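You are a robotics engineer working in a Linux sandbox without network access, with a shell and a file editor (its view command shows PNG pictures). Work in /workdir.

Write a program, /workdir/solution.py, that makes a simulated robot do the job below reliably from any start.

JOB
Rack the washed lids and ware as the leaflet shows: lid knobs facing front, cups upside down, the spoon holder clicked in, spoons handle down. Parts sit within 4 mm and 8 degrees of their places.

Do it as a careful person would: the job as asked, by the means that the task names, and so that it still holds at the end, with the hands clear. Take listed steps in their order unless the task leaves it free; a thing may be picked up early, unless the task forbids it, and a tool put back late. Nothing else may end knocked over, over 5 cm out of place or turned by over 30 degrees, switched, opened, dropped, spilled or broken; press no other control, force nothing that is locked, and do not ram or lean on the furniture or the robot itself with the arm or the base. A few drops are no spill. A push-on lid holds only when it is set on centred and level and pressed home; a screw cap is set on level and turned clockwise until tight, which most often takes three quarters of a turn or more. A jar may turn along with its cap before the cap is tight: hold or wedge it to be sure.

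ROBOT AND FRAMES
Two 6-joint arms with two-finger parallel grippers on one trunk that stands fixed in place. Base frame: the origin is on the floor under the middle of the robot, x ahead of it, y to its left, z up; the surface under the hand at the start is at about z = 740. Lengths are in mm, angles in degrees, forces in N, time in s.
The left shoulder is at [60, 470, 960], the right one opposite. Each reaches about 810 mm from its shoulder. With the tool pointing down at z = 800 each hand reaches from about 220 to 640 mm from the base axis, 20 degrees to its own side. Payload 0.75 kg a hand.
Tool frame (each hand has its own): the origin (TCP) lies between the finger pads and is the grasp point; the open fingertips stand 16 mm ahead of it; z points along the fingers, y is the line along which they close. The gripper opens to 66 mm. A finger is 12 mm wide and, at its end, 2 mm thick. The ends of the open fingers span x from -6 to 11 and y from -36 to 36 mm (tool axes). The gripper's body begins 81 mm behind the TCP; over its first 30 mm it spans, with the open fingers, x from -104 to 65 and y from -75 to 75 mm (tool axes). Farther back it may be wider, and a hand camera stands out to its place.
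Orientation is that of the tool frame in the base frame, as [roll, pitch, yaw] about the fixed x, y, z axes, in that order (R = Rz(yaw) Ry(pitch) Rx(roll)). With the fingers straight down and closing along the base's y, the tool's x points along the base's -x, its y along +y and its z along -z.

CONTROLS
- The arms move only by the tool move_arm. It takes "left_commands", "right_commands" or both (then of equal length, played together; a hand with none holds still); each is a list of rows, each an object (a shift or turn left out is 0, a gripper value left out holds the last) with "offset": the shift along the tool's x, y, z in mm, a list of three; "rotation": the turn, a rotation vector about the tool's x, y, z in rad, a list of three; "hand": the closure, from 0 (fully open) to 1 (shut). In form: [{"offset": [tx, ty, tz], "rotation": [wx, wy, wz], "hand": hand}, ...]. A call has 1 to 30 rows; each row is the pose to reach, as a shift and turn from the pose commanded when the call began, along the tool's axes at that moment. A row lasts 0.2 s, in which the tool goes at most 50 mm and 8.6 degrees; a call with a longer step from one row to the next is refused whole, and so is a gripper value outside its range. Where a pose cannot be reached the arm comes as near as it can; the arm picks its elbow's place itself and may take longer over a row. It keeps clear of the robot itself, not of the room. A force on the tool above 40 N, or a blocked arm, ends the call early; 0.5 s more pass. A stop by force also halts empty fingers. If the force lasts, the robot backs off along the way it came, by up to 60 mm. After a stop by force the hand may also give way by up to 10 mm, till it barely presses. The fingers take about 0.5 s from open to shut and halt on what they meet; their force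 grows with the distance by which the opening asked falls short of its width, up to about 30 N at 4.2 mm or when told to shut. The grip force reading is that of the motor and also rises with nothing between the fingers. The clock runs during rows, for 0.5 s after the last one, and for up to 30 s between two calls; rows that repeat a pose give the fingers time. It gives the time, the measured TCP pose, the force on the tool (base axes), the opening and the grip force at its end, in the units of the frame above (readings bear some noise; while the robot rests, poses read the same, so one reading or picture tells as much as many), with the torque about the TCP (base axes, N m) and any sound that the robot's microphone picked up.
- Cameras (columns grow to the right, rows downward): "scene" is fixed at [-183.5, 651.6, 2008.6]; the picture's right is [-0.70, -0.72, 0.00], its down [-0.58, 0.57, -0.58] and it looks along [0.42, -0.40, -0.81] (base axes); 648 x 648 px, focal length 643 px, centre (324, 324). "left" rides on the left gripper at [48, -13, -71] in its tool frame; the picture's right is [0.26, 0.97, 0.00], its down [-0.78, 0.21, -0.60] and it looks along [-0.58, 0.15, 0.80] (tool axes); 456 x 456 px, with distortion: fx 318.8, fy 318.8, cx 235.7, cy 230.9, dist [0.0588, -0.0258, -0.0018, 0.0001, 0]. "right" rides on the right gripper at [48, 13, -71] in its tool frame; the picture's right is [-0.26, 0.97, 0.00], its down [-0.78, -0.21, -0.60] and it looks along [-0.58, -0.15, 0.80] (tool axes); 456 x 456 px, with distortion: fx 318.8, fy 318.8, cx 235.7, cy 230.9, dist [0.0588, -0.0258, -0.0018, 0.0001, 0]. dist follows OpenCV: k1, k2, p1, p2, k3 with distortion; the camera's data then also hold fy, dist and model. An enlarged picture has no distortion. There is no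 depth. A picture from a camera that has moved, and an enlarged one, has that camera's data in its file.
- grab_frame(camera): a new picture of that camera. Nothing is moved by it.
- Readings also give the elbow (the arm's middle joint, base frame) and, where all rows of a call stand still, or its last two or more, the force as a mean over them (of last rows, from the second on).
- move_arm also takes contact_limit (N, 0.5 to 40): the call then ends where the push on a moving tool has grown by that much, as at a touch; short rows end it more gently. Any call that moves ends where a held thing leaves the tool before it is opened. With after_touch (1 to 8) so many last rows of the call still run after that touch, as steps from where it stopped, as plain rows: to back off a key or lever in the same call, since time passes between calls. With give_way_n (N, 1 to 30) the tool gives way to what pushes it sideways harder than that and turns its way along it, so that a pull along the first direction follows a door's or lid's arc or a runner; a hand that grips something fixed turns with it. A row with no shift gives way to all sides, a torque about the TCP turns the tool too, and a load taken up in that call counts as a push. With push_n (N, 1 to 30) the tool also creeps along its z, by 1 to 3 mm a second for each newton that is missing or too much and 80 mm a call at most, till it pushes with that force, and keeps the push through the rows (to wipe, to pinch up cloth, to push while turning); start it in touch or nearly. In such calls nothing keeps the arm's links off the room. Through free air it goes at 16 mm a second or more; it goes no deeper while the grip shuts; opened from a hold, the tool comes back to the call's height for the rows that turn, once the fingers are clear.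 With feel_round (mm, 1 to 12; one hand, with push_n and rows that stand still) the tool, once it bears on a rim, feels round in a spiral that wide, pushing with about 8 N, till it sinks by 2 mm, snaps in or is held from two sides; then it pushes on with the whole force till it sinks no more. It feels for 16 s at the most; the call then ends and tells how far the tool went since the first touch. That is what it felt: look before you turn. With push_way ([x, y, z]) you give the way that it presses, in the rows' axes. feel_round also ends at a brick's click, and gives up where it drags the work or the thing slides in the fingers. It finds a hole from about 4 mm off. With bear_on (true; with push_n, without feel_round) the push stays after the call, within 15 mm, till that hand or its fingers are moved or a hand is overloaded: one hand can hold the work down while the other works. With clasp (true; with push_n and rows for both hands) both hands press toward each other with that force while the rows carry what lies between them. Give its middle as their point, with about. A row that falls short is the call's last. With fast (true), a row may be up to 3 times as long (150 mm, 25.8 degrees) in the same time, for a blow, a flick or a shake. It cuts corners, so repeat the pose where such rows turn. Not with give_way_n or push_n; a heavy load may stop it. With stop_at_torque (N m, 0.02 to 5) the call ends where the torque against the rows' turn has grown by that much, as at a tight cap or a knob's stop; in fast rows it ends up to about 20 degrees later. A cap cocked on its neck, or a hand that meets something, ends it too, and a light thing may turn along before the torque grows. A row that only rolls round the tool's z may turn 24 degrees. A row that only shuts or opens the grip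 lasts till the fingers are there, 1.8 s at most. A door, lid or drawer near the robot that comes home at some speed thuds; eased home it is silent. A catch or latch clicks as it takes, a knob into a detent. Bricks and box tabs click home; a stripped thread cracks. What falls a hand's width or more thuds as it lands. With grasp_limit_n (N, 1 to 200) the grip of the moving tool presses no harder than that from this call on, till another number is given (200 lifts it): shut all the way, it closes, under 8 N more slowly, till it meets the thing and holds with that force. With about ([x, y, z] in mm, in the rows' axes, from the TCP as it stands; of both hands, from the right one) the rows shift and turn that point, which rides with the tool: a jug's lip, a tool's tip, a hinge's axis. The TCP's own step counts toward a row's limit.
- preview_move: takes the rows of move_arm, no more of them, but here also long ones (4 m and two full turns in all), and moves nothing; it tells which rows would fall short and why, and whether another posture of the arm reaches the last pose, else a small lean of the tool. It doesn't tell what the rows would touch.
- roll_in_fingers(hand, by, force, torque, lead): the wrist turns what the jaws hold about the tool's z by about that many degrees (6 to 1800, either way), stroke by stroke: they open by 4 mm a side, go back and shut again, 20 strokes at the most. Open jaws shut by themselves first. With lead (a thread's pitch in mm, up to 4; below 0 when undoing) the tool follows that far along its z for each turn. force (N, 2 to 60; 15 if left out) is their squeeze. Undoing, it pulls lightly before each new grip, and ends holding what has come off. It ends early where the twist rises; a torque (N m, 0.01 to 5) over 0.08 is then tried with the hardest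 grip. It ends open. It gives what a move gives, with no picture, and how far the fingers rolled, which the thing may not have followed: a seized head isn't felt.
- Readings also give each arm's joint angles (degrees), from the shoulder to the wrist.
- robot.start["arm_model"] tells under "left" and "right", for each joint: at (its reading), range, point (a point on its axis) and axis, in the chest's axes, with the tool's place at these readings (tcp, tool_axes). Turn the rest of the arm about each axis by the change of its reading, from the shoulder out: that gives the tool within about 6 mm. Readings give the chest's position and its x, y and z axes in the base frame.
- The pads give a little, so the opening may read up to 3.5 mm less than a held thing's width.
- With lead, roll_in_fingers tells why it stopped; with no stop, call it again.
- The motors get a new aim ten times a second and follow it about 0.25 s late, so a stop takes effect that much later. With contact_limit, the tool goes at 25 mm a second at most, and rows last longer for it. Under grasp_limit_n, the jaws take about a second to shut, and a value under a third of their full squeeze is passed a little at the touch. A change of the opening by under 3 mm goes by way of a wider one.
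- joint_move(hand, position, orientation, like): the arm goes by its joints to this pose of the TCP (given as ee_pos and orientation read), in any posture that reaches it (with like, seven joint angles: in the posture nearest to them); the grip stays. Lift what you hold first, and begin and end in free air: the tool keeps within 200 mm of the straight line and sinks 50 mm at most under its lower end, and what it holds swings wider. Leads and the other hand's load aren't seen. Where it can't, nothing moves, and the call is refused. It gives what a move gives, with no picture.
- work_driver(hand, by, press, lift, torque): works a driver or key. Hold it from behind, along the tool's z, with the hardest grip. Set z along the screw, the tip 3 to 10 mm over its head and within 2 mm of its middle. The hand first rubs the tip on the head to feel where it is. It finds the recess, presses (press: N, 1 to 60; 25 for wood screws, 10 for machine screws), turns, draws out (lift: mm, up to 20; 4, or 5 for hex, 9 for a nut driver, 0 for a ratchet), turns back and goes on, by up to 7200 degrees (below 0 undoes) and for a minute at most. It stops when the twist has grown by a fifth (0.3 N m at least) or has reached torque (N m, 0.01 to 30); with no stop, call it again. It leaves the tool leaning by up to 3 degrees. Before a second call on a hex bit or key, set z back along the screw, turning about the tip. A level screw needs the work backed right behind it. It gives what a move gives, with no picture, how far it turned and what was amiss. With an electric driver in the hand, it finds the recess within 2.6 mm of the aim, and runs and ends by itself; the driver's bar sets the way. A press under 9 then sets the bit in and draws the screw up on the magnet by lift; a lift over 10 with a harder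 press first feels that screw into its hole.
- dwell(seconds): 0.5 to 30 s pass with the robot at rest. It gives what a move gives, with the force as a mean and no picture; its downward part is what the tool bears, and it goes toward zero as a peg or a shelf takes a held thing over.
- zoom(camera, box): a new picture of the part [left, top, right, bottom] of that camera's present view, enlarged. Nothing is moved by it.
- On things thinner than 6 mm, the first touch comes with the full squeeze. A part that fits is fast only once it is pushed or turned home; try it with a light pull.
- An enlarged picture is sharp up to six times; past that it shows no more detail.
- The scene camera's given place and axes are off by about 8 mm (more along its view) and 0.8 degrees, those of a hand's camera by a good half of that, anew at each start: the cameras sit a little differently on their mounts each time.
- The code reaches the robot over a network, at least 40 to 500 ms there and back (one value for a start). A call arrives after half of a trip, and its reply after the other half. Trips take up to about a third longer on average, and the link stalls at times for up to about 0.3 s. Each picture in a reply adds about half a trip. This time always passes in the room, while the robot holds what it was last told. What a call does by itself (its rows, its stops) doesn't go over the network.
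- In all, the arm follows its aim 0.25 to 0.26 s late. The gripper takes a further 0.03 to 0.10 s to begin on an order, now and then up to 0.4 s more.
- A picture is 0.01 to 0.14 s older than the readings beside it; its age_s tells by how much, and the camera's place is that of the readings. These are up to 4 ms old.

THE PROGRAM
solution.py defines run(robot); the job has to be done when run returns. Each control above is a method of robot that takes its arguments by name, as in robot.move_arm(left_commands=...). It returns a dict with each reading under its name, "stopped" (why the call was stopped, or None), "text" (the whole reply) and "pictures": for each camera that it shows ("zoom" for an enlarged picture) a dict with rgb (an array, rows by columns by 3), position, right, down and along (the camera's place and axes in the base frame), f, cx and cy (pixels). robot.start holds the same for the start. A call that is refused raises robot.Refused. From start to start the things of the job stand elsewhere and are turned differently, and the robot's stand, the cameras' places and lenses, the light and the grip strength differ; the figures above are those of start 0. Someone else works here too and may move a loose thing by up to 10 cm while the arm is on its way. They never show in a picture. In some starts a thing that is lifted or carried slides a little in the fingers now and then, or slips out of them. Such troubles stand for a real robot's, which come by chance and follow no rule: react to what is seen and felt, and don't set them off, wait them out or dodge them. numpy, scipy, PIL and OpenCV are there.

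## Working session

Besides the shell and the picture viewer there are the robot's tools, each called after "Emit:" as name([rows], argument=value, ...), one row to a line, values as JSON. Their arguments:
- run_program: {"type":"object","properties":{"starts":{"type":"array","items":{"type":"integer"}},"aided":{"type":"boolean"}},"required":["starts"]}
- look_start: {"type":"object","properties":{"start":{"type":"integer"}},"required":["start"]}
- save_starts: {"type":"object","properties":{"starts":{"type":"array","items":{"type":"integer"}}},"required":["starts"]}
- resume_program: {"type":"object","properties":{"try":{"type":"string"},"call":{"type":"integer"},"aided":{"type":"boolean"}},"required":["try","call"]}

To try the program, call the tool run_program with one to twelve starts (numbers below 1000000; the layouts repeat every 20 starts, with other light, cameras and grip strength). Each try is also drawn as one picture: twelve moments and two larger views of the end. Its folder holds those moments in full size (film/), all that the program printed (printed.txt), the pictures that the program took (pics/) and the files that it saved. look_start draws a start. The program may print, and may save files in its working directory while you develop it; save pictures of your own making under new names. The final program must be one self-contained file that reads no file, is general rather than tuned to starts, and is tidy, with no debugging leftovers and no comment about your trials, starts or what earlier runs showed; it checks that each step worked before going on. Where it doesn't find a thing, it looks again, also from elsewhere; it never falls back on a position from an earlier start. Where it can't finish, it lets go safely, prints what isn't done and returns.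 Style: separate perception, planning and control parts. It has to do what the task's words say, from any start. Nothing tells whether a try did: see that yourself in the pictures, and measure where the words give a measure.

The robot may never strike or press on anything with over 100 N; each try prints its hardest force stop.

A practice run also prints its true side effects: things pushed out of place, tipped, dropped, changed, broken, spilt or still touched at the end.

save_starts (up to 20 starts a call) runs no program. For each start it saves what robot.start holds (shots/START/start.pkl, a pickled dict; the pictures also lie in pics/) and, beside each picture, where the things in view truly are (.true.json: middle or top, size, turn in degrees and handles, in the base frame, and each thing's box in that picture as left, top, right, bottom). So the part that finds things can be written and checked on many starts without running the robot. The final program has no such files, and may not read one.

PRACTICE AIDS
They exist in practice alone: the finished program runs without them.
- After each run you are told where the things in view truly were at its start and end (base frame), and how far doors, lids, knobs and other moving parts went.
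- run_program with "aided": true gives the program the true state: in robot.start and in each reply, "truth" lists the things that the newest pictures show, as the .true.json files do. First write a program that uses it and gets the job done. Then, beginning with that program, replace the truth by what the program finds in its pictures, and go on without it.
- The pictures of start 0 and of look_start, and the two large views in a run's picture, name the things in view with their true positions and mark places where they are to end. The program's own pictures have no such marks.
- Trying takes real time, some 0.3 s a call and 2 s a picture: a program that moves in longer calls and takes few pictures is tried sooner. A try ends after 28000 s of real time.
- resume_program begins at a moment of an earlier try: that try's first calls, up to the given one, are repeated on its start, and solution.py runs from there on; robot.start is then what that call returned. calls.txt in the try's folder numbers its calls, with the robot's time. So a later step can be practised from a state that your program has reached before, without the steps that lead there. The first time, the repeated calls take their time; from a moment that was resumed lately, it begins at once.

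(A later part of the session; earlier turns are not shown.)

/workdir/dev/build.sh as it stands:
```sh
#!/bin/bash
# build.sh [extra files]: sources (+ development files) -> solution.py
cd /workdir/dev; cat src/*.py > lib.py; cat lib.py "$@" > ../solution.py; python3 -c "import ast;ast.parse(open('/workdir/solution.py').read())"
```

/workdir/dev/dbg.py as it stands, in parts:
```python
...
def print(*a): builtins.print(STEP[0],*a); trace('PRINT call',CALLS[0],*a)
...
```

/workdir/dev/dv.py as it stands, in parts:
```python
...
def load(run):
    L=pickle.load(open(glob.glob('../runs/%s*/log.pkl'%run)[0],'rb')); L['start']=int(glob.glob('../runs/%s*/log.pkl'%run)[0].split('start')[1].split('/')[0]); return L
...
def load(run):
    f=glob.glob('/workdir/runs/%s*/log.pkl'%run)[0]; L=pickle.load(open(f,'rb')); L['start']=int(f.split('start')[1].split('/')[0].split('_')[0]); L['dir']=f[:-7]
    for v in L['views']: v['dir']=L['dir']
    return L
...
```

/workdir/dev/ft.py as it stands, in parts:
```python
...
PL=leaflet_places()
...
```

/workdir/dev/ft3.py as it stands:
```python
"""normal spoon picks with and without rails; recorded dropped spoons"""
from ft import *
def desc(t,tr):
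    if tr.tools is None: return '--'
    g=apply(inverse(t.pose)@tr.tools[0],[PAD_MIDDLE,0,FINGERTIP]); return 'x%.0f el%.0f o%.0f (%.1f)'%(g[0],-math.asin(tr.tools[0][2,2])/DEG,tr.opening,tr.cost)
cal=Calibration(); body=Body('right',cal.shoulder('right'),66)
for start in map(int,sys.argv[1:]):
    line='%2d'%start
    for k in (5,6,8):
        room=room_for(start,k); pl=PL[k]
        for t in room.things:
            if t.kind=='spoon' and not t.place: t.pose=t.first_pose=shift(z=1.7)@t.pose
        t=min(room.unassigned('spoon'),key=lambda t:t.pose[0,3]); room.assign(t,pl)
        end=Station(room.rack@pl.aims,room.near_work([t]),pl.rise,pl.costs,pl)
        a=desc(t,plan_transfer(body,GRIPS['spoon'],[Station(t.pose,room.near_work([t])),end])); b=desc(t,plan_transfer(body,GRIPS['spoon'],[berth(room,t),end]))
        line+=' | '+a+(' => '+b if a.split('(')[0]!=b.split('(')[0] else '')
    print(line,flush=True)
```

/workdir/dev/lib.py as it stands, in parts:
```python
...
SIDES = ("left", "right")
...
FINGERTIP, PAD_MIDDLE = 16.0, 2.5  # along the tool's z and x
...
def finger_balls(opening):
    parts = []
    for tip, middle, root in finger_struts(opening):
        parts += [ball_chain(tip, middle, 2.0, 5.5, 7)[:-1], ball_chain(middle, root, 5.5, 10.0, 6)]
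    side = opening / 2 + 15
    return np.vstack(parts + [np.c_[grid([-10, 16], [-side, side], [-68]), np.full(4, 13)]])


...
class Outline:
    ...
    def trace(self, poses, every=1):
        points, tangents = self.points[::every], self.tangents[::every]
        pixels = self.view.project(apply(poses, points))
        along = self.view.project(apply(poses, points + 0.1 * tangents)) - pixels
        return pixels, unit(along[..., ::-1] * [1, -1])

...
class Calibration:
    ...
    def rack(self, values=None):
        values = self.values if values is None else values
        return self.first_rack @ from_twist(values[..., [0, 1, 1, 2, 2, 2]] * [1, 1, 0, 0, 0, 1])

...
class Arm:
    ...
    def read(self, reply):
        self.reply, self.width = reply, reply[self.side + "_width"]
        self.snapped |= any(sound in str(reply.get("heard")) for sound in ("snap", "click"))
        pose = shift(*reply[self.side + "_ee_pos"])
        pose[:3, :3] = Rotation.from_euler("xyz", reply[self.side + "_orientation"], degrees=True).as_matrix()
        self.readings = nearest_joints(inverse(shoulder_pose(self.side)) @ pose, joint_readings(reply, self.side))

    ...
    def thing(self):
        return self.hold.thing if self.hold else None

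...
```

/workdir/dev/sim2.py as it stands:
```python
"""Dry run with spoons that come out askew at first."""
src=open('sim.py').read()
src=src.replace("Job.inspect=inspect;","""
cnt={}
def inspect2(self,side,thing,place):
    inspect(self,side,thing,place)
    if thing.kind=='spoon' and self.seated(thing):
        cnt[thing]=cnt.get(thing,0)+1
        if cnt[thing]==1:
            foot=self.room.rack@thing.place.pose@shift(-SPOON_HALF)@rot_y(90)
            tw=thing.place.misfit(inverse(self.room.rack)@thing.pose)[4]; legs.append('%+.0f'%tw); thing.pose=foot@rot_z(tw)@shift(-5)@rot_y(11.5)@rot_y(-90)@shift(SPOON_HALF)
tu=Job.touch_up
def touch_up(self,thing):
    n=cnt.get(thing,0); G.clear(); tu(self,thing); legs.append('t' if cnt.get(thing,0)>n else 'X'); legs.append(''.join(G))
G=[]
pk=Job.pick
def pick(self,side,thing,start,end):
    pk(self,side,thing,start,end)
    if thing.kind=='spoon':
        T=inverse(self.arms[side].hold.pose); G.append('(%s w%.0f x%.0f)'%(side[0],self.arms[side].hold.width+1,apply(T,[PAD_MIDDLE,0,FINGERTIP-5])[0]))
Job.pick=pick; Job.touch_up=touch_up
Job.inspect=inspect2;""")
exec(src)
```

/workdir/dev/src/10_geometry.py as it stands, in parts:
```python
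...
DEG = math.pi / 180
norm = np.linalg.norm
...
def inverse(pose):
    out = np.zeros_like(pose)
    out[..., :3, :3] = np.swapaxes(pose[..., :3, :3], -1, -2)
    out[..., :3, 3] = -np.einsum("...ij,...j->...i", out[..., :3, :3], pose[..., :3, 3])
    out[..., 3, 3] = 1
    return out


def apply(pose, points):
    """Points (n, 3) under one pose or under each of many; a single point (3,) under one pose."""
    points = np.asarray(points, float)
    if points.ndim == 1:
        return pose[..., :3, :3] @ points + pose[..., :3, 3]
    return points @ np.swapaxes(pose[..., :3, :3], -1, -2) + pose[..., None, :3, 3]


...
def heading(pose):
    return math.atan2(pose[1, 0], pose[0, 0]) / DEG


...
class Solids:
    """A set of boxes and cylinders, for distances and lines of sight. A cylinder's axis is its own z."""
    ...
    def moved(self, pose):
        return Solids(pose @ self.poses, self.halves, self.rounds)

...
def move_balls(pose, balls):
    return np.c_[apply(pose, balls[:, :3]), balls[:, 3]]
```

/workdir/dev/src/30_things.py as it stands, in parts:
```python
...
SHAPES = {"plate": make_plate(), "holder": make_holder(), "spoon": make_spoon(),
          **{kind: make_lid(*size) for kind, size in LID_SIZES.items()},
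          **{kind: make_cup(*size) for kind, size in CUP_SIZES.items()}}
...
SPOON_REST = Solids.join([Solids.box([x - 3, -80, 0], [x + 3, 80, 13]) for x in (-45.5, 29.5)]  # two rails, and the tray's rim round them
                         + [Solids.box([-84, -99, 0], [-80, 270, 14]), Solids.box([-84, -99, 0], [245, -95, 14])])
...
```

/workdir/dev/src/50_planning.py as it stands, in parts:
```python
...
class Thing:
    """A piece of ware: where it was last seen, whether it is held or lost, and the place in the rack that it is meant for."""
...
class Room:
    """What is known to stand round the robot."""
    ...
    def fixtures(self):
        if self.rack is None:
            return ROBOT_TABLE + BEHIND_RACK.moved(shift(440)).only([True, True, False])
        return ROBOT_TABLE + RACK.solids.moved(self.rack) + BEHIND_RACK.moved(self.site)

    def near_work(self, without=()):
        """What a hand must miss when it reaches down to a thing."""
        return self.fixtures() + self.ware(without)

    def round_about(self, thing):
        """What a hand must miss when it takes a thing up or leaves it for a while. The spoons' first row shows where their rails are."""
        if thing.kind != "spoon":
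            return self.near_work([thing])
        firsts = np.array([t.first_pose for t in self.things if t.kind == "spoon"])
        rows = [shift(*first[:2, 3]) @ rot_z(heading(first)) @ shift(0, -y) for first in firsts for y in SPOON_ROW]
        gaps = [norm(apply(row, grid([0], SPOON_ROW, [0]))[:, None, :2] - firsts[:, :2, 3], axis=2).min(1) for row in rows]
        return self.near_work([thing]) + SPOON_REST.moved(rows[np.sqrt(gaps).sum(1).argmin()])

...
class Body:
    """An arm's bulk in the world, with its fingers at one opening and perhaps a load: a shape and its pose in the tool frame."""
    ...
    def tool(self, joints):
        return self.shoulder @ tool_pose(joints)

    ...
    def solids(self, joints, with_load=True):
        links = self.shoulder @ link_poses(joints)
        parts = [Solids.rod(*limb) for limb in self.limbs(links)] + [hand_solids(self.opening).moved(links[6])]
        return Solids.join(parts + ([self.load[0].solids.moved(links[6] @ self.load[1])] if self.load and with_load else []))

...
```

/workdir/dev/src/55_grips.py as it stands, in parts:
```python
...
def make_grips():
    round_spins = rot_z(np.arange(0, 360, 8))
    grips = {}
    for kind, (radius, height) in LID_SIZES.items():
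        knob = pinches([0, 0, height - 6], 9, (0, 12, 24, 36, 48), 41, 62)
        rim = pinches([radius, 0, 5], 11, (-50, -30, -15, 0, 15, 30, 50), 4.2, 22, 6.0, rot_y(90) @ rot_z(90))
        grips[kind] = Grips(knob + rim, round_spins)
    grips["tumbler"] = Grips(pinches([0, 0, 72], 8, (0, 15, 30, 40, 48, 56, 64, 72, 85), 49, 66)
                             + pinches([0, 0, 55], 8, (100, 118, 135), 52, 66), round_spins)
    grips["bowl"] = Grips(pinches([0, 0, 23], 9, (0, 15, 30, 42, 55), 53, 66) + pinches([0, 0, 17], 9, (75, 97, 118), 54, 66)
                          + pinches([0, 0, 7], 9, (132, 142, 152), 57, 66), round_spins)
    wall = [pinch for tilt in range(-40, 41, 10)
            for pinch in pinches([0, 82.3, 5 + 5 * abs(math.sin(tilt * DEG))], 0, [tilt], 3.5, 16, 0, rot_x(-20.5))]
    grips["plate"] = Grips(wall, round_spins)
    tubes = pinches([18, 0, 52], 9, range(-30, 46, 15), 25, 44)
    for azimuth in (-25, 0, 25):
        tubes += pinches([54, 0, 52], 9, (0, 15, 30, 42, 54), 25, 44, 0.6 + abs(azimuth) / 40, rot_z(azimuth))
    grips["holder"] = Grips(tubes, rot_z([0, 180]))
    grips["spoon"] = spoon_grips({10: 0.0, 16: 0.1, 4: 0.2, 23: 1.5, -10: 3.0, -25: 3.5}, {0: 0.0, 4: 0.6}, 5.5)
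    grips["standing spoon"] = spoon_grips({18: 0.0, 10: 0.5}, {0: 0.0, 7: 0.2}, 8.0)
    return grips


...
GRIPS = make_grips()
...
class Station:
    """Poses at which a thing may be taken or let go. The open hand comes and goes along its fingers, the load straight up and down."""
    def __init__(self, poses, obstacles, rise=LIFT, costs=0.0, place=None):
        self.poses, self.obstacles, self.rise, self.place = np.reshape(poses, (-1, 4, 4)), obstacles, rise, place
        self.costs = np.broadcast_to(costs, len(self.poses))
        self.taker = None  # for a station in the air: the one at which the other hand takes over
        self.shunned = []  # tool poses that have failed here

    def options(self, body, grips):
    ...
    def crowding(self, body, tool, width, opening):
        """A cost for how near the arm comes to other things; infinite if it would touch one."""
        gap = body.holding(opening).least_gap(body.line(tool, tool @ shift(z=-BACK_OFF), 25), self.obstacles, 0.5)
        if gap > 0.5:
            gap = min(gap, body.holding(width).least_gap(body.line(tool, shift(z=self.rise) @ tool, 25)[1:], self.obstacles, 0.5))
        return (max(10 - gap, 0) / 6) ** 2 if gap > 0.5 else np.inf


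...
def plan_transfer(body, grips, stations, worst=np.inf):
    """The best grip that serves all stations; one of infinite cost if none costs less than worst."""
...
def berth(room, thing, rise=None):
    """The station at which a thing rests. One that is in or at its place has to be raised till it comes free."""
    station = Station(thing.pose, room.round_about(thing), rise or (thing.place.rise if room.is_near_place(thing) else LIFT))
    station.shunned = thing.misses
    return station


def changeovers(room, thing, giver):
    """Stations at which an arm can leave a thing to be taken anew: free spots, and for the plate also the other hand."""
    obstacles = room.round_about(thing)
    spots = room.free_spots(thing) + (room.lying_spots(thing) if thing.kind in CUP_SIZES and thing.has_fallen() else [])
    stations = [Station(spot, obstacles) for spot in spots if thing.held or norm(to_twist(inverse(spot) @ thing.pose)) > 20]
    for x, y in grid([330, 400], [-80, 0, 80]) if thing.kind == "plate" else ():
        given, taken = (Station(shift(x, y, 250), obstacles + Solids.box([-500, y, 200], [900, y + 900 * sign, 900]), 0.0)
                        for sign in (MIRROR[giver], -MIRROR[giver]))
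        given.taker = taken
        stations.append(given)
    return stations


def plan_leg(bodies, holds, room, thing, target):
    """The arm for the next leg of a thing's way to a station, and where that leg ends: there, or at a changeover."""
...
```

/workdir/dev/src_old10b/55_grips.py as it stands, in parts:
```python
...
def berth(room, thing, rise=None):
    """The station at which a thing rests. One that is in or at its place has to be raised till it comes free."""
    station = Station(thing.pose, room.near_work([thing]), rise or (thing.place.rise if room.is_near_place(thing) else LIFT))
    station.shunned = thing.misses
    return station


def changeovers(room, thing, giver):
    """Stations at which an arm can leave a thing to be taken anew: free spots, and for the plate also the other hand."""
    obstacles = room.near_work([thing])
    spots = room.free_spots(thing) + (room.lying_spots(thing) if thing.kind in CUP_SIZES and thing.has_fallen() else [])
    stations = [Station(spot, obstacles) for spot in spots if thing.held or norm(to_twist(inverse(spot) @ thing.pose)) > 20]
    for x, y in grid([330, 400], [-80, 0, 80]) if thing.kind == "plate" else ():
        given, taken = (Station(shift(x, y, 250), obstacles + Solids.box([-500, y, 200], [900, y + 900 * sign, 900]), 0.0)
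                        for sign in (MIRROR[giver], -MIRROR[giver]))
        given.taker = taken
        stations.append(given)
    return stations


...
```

```bash
cd /workdir/dev; sed -n 150,195p src/50_planning.py | grep -n "def least_gap" -A14; python3 - <<'E'
def sub(f,a,b):
    s=open('src/'+f).read(); assert s.count(a)==1,(f,a,s.count(a)); open('src/'+f,'w').write(s.replace(a,b))
sub('50_planning.py','''    def round_about(self, thing):
        """What a hand must miss when it takes a thing up or leaves it for a while. The spoons' first row shows where their rails are."""
        if thing.kind != "spoon":
            return self.near_work([thing])''','''    def ledges(self, thing):
        """What fingertips must not land on when they take a thing up. The row in which the spoons were found shows where their rails are."""
        if thing.kind != "spoon":
            return Solids()''')
sub('50_planning.py',"return self.near_work([thing]) + SPOON_REST.moved","return SPOON_REST.moved")
sub('55_grips.py',"room.round_about(thing), rise or","room.near_work([thing]), rise or")
sub('55_grips.py',"    station.shunned = thing.misses\n","    station.shunned, station.ledges = thing.misses, room.ledges(thing)\n")
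sub('55_grips.py',"obstacles = room.round_about(thing)","obstacles = room.near_work([thing])")
sub('55_grips.py',"""spot) @ thing.pose)) > 20]
""","""spot) @ thing.pose)) > 20]
    for station in stations:
        station.ledges = room.ledges(thing)
""")
sub('55_grips.py',"""        self.shunned = []  # tool poses that have failed here
""","""        self.shunned, self.ledges = [], Solids()  # tool poses that have failed here, and what the fingertips must not land on
""")
sub('55_grips.py','''infinite if it would touch one."""
''','''infinite if it would touch one."""
        if self.ledges and self.ledges.gap(move_balls(tool, finger_balls(opening))) < 1.2:
            return np.inf
''')
E
./build.sh; grep -n "class Solids" -A22 src/10_geometry.py | grep -n "def \|len"; python3 ft3.py 0 2 4 7 9 15 17 18
cat > ft4.py <<'E'
"""recorded dropped spoons: would the failed reaches now be excluded, and what is planned instead"""
from ft import *
import re
for d in sorted(glob.glob('/workdir/runs/033_start*')):
    L=load(d.split('/')[-1]); txt=open(d+'/trace.txt').read()
    ev=[(int(c),'F' if 'force' in t else 'G') for c,t in re.findall(r'PRINT call (\d+) Trouble: the right (arm was stopped.*|hand does not get)',txt)]
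    ev+=[(int(c),'w%.0f'%float(w)) for c,w in re.findall(r'shut c(\d+) right: width ([\d.]+)',txt) if float(w)>.5]
    import zlib
    ck=pickle.loads(zlib.decompress(L['check'][0])); room=Room(); room.__dict__.update(ck['room']); room.things=[Thing(k,dd['pose']) for k,dd,_ in ck['things'] if k=='spoon']
    bodies={s:Body(s,L['shoulders'][s],66) for s in SIDES}; seen=[]
    for c,k in sorted(ev):
        F=[f for f in L['fits'] if f['call']<c and f['kind']!='rack']
        if F[-1]['kind']!='spoon' or F[-1]['pose'][2,3]>40 or (d[-3:]=='222' and c>1100): continue
        P=F[-1]['pose']
        if any(norm(P[:3,3]-q[:3,3])<4 for q in seen): continue
        if abs(P[2,3]-16)<1.5 and P[2,2]>.998 and k[0]=='w' and abs(abs(heading(P))-90)<7: continue
        seen.append(P)
        S=[s for s in L['servo'] if s['side']=='right' and s['call']<=c]; T=bodies['right'].tool(S[-1]['goal']); t=room.things[0]; t.pose=P; t.place=pl=PL[6]
        gap=room.ledges(t).gap(move_balls(T,finger_balls(S[-1]['width'])))
        end=Station(room.rack@pl.aims,room.fixtures()+SHAPES['holder'].solids.moved(room.rack@PL[4].pose),pl.rise,pl.costs,pl)
        for o in room.things[1:]: o.held=True
        side,e=plan_leg(bodies,{s:None for s in SIDES},room,t,end); s='--'
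        if side:
            tr=plan_transfer(bodies[side],GRIPS['spoon'],[berth(room,t),e]); g=apply(inverse(t.pose)@tr.tools[0],[PAD_MIDDLE,0,FINGERTIP]); s='%s %s x%.0f el%.0f o%.0f (%.1f)'%(side,'tube' if e.place else 'rest',g[0],-math.asin(tr.tools[0][2,2])/DEG,tr.opening,tr.cost)
        print(d[-3:],c,k.ljust(4),P[:3,3].round(),'old gap %.1f'%gap,'->',s)
E
python3 ft4.py
```

```text
30:    def least_gap(self, path, obstacles, enough=-np.inf):
31-        """The least gap along a path; the search ends at once when it falls to enough."""
32-        least = -np.inf if np.isnan(path).any() else np.inf
33-        for joints in path:
34-            if least <= enough:
35-                break
36-            least = min(least, self.gap(joints, obstacles))
37-        return least
38-
39-    def free(self, start, end, obstacles, margin, end_margins):
40-        """Whether the straight join of two postures keeps a margin, which may be smaller towards either end."""
41-        length, done = travel_length(start, end), 0.0
42-        while done < length:
43-            gap = self.gap(start + (end - start) * done / length, obstacles)
44-            wanted = min(margin, end_margins[0] + 0.12 * max(done - 20, 0), end_margins[1] + 0.12 * max(length - done - 20, 0))
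4:125-    def __init__(self, poses=(), halves=(), rounds=()):
10:131-    def box(corner, opposite):
15:136-    def rod(start, end, radius):
20:141-    def disc(radius, low, high):
 0 | x13 el60 o24 (1.1) | x8 el70 o24 (0.1) | x8 el70 o24 (0.1)
 2 | x49 el70 o37 (3.1) | x8 el70 o24 (0.7) | x8 el70 o24 (0.1)
 4 | x13 el60 o24 (0.8) | x8 el70 o24 (0.1) | x8 el70 o24 (0.1)
 7 | x13 el60 o24 (1.9) | x8 el70 o24 (0.3) | x8 el70 o24 (0.1)
 9 | x49 el70 o37 (3.5) | x14 el70 o24 (1.0) | x8 el70 o24 (0.1)
15 | x13 el60 o24 (0.9) | x8 el70 o24 (0.1) | x8 el70 o24 (1.1)
17 | x13 el60 o24 (1.2) | x8 el70 o24 (0.2) | x8 el70 o24 (0.1)
18 | x13 el60 o24 (0.8) | x8 el70 o24 (0.1) | x7 el60 o24 (0.4)
220 515 w25  [ 373. -313.   14.] old gap 34.8 -> right tube x8 el65 o24 (0.1)
220 578 w7   [ 413. -264.   16.] old gap 2.7 -> right tube x8 el70 o24 (0.2)
220 609 w7   [ 425. -249.   18.] old gap 12.0 -> right tube x15 el78 o24 (0.5)
222 558 G    [ 389. -288.   10.] old gap 5.7 -> right tube x49 el58 o37 (1.2)
222 665 G    [ 492. -278.   14.] old gap 3.0 -> right tube x8 el66 o24 (0.6)
222 1100 G    [ 392. -284.    9.] old gap -3.9 -> right tube x49 el64 o37 (1.2)
224 620 F    [ 414. -337.   16.] old gap -2.5 -> right tube x49 el64 o37 (1.1)
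224 787 F    [ 519. -323.   19.] old gap -3.4 -> right tube x49 el59 o37 (1.1)
224 1097 w7   [ 436. -308.   16.] old gap 5.1 -> right tube x8 el70 o24 (0.1)
224 1179 w19  [ 387. -251.   16.] old gap -2.8 -> right tube x49 el57 o37 (1.1)
224 2016 G    [ 392. -246.   16.] old gap -3.3 -> right rest x-10 el73 o24 (3.0)
227 538 w8   [ 409. -304.   16.] old gap 4.7 -> right tube x9 el76 o24 (0.5)
227 634 w7   [ 438. -303.   16.] old gap 4.8 -> right tube x8 el70 o24 (0.3)
227 662 w7   [ 411. -308.   15.] old gap 0.1 -> right tube x2 el69 o24 (0.7)
227 833 G    [ 504. -311.   16.] old gap -0.9 -> right tube x2 el70 o24 (0.7)
229 661 w8   [ 457. -273.   19.] old gap 19.8 -> right tube x8 el70 o24 (0.8)
229 726 w7   [ 537. -266.   12.] old gap 29.0 -> right tube x8 el69 o24 (0.8)
229 795 G    [ 422. -312.   16.] old gap -3.3 -> right tube x49 el70 o37 (1.4)
231 409 w26  [ 388. -381.   15.] old gap 6.3 -> right tube x49 el66 o37 (1.2)
231 655 G    [ 416. -323.   14.] old gap -2.4 -> right tube x49 el63 o37 (1.1)
231 762 w8   [ 450. -404.   14.] old gap 15.4 -> right tube x8 el64 o24 (0.1)
231 855 w8   [ 602. -318.   11.] old gap 36.9 -> right tube x15 el79 o24 (0.1)
235 370 F    [ 399. -540.   10.] old gap -5.3 -> right tube x49 el63 o37 (1.2)
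235 544 G    [ 440. -526.   16.] old gap -2.5 -> right tube x49 el70 o37 (1.1)
235 911 F    [ 397. -535.   10.] old gap -4.3 -> right tube x49 el63 o37 (1.2)
237 444 F    [ 323. -229.   11.] old gap -5.4 -> right tube x8 el60 o24 (0.2)
237 684 w8   [ 480. -290.   18.] old gap 0.3 -> right tube x14 el61 o24 (0.2)
237 822 G    [ 325. -224.   12.] old gap 1.3 -> right tube x8 el62 o24 (0.2)
237 1058 F    [ 325. -220.   12.] old gap -1.4 -> right tube x8 el64 o24 (0.2)
```

```bash
cd /workdir/dev; grep -n "__len__\|def gap" -A3 src/10_geometry.py | head -20; (timeout 200 python3 sim2.py 2 2>&1| tail -3) & (timeout 200 python3 sim2.py 9 2>&1 | tail -3); wait; grep -n "truth" /workdir/solution.py | head -3; cat mk.py
```

```text
172:    def gap(self, balls, far=60.0):
173-        """The least distance, at most far, from balls given as rows [x, y, z, radius]."""
174-        if not len(balls) or not len(self.rounds):
175-            return far
All the ware is in the rack.
The spoon in tube 1 leans by 12 degrees.
9 14 pl:R^L la:L me:L sm:L 28(3s) ho:R sp:R+3XXXX sp:R+3t(r w8 x18) sp:R+0t(r w8 x18) sp:R-0t(r w8 x10) tu:L tu:L.R tu:L bo:R bo:R | rows 4306 pics 212 cpu 24
All the ware is in the rack.
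The spoon in tube 1 leans by 12 degrees.
2 14 pl:R^L la:L me:L sm:L ho:R sp:R+3XXXX sp:R+3t(r w8 x18) sp:R-0t(r w8 x18) sp:R-0t(r w8 x10) tu:L.R tu:L.R tu:L bo:R bo:R | rows 4369 pics 222 cpu 29
"""mk.py: dev build; mk.py RUN KEY [extra.py]: build that resumes from a checkpoint"""
import sys,pickle,glob,base64,zlib,subprocess
extra=[a for a in sys.argv if a.endswith('.py')][1:]; A=[a for a in sys.argv if not a.endswith('.py')]
txt=''
if A:
    f=glob.glob('/workdir/runs/%s*/log.pkl'%A[0])[0]; b=pickle.load(open(f,'rb'))['check'][int(A[1])]
    print('try',f.split('/')[-2],'call',pickle.loads(zlib.decompress(b))['call'])
    txt='\ndef _run(robot):\n    job=restore(robot,%r); job.work_through(PLACES[:%s])\n'%(base64.b64encode(b).decode(),A[2] if len(A)>2 else 14)
open('/tmp/run.py','w').write(txt)
subprocess.run(['./build.sh','dbg.py',*extra,'/tmp/run.py'],cwd='/workdir/dev')
```

```bash
cd /workdir/dev; sed -i 's/if self.ledges and self.ledges.gap/if self.ledges.gap/' src/55_grips.py; for r in ../runs/033_start*; do echo "== $r"; grep -E "STEP 5|STEP 6|touch_up|shut c|RESULT 5|PRINT" $r/trace.txt | awk '/STEP 5/{p=1} /STEP 6/{p=0} p' | cut -c1-130 | head -14; done
```

```text
== ../runs/033_start220
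STEP 5 spoon call 451 t 889 cpu 131
  shut c470 right: width 25.1 force 32.6 az 89 el 60 [  10.   24.  130.   60.   35. -132.]
  shut c477 right: width 0.0 force 23.5 az 154 el 54 [  11.   38.   76.   21.   95. -136.]
PRINT call 477 Trouble: the spoon has slipped out of the right hand.
  shut c515 right: width 24.8 force 32.7 az 123 el 65 [  6.  33. 108.  28.  54.  31.]
  RESULT 5 tube 1 OK [ 1.1  2.1 -0.1  4.7  1.4] yaw 2
STEP 5 spoon call 1020 t 1892 cpu 243
 > touch_up c1031
 > touch_up c1031
 > touch_up c1031
 > touch_up c1031
  RESULT 5 tube 1 OK [-1.7  3.7  0.2  9.1 -7.3] yaw -7
== ../runs/033_start222
STEP 5 spoon call 469 t 849 cpu 78
  shut c480 right: width 25.2 force 23.8 az 78 el 69 [ 12.  25. 122.  40.  30.  67.]
  shut c486 right: width 0.0 force 18.7 az 85 el 54 [ -0.  20. 127.  56.  45.  38.]
PRINT call 486 Trouble: the spoon has slipped out of the right hand.
PRINT call 507 Trouble: the spoon is not where it was.
PRINT call 526 Trouble: the spoon is not where it was.
PRINT call 558 Trouble: the right hand does not get to its grip.
PRINT call 580 Trouble: the right arm was stopped: stopped in row 3 (right hand): the force on the tool passed its limit at 44 N (
PRINT call 602 Trouble: the right arm was stopped: stopped in row 2 (right hand): the force on the tool passed its limit at 45 N (
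  RESULT 5 tube 1 FAIL [-234.1 -216.9  -13.    88.1  -87.4] yaw -176
STEP 5 spoon call 873 t 1622 cpu 178
PRINT call 882 Trouble: the right arm was stopped: stopped in row 3 (right hand): the force on the tool passed its limit at 48 N (
PRINT call 905 Trouble: the right arm was stopped: stopped in row 2 (right hand): the force on the tool passed its limit at 44 N (
PRINT call 921 Trouble: the right arm was stopped: stopped in row 3 (right hand): the force on the tool passed its limit at 46 N (
== ../runs/033_start224
STEP 5 spoon call 557 t 1044 cpu 111
  shut c568 right: width 25.0 force 33.6 az 89 el 60 [  1.  28. 124.  51.  40.  47.]
  shut c574 right: width 0.0 force 26.1 az -180 el 70 [ 9. 27. 95.  3. 78. 88.]
PRINT call 574 Trouble: the spoon has slipped out of the right hand.
PRINT call 586 Trouble: there is no way to bring the spoon to its place.
PRINT call 597 Trouble: there is no way to bring the spoon to its place.
PRINT call 620 Trouble: the right arm was stopped: stopped in row 1 (right hand): the force on the tool passed its limit at 40 N (
PRINT call 652 Trouble: the right hand does not get to its grip.
PRINT call 682 Trouble: the right hand does not get to its grip.
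  RESULT 5 tube 1 FAIL [-217.4 -235.5    1.    94.4  -47.7] yaw 101
STEP 5 spoon call 950 t 1885 cpu 374
  shut c970 right: width 7.4 force 33.0 az 105 el 54 [  0.  36. 109.  44.  54.  34.]
 > touch_up c1018
 > touch_up c1018
== ../runs/033_start227
STEP 5 spoon call 482 t 878 cpu 94
  shut c495 right: width 24.8 force 28.4 az 80 el 70 [  8.  24. 127.  41.  30.  61.]
  shut c501 right: width 0.0 force 20.5 az 45 el 47 [  1.  12. 148. 114.  31.  -7.]
PRINT call 501 Trouble: the spoon has slipped out of the right hand.
  shut c538 right: width 7.7 force 27.7 az 83 el 68 [ 14.  27. 120.  42.  32.  48.]
 > touch_up c578
  shut c588 right: width 5.2 force 28.1 az 33 el 34 [ 39.  58.  47. -14.  20.  18.]
  in fill touch_up pick
PRINT call 589 Trouble: the fingers closed to 5 mm, which is not the spoon.
 > touch_up c596
  in fill touch_up pick approach look_over
PRINT call 608 Trouble: the spoon is not where it was.
 > touch_up c621
 > touch_up c621
== ../runs/033_start229
STEP 5 spoon call 510 t 891 cpu 86
  shut c523 right: width 24.8 force 32.9 az 81 el 70 [  10.   22.  130.   43.   29. -121.]
 > touch_up c564
  shut c585 right: width 5.0 force 32.8 az 5 el 24 [ 49.  66.  35. -67.  44.  89.]
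  in fill touch_up pick
PRINT call 586 Trouble: the fingers closed to 5 mm, which is not the spoon.
 > touch_up c593
  in fill touch_up pick approach look_over
PRINT call 607 Trouble: the spoon is not where it was.
 > touch_up c621
 > touch_up c621
  RESULT 5 tube 1 OK [-0.2  2.4  0.9 10.  90.8] yaw 91
== ../runs/033_start231
STEP 5 spoon call 367 t 890 cpu 438
  shut c379 right: width 25.5 force 21.9 az 89 el 52 [-12.  31. 121.  52.  50.  36.]
  shut c386 right: width 0.0 force 17.3 az 79 el 53 [-18.  23. 130.  54.  48.  49.]
PRINT call 386 Trouble: the spoon has slipped out of the right hand.
  shut c409 right: width 25.5 force 22.0 az 70 el 56 [-15.  25. 135.  67.  37.  30.]
 > touch_up c452
  shut c461 right: width 25.0 force 21.8 az 6 el 46 [ 39.  58.  39. -31.  48.  54.]
 > touch_up c485
  shut c496 right: width 25.0 force 21.8 az -2 el 42 [  42.   60.   38.  -41.   52. -119.]
 > touch_up c531
  shut c541 right: width 23.2 force 22.1 az 13 el 41 [ 39.  55.  48. -33.  36.  47.]
 > touch_up c567
  shut c578 right: width 25.0 force 22.3 az 7 el 27 [ 44.  48.  69. -82.  33.  97.]
  RESULT 5 tube 1 OK [-0.6  1.3  1.7  4.9 -9.4] yaw -9
== ../runs/033_start235
STEP 5 spoon call 326 t 589 cpu 66
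  shut c342 right: width 24.8 force 33.3 az 84 el 52 [-33.  38. 104.  38.  63.  37.]
  shut c349 right: width 0.0 force 23.4 az 90 el 52 [-35.  34.  91.  31.  80.  24.]
PRINT call 349 Trouble: the spoon has slipped out of the right hand.
PRINT call 370 Trouble: the right arm was stopped: stopped in row 2 (right hand): the force on the tool passed its limit at 46 N (
PRINT call 386 Trouble: the right arm was stopped: stopped in row 2 (right hand): the force on the tool passed its limit at 42 N (
PRINT call 402 Trouble: the right arm was stopped: stopped in row 3 (right hand): the force on the tool passed its limit at 42 N (
PRINT call 418 Trouble: the right arm was stopped: stopped in row 2 (right hand): the force on the tool passed its limit at 48 N (
PRINT call 434 Trouble: the right arm was stopped: stopped in row 3 (right hand): the force on the tool passed its limit at 47 N (
  RESULT 5 tube 1 FAIL [-280.1 -228.8   -3.5   95.9  -50.4] yaw 172
STEP 5 spoon call 709 t 1194 cpu 137
PRINT call 730 Trouble: the right hand does not get to its grip.
PRINT call 761 Trouble: the right hand does not get to its grip.
PRINT call 790 Trouble: the right hand does not get to its grip.
== ../runs/033_start237
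STEP 5 spoon call 404 t 812 cpu 86
  shut c416 right: width 24.8 force 30.5 az 79 el 70 [  19.   20.  133.   48.   24. -116.]
  shut c423 right: width 0.0 force 23.4 az 57 el 70 [ 29.   0. 140.  24.  23. -94.]
PRINT call 423 Trouble: the spoon has slipped out of the right hand.
PRINT call 444 Trouble: the right arm was stopped: stopped in row 2 (right hand): the force on the tool passed its limit at 45 N (
PRINT call 471 Trouble: the right hand does not get to its grip.
PRINT call 487 Trouble: the right arm was stopped: stopped in row 2 (right hand): the force on the tool passed its limit at 42 N (
PRINT call 519 Trouble: the right hand does not get to its grip.
PRINT call 547 Trouble: the right hand does not get to its grip.
  RESULT 5 tube 1 FAIL [-266.5 -172.2   -5.    93.1  -78.5] yaw 173
STEP 5 spoon call 776 t 1703 cpu 430
PRINT call 795 Trouble: the right arm was stopped: stopped in row 1 (right hand): the force on the tool passed its limit at 40 N (
PRINT call 822 Trouble: the right hand does not get to its grip.
PRINT call 855 Trouble: the right hand does not get to its grip.
```

```bash
cd /workdir/dev; sed -i 's/{0: 0.0, 7: 0.2}, 8.0)/{0: 0.0, 7: 0.2, 14: 1.5}, 8.0)/' src/55_grips.py; ./build.sh; cp ../solution.py clean_034.py; timeout 200 python3 sim2.py 5 2>&1 | tail -1; cp -r src src_old11; python3 mk.py; python3 -c "import ast;s=open('/workdir/solution.py').read();ast.parse(s);print(len(s), 'STAGED' in s.upper())"; tail -5 /workdir/solution.py
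```

```text
5 14 pl:R la:L me:L sm:L ho:R sp:R+3t(r w26 x50) sp:R-0t(r w8 x18) sp:R-0t(r w8 x18) sp:R-0t(r w8 x10) tu:L.R tu:L.R tu:L bo:R bo:R | rows 4458 pics 224 cpu 28
138230 False
def run(robot):
    t0=time.time()
    try: _run(Proxy(robot))
    except Exception: print(traceback.format_exc()[-700:])
    print('calls %d t %.0f cpu %.0f real %.0f'%(CALLS[0],NOW[0],time.process_time(),time.time()-t0)); dump()
```

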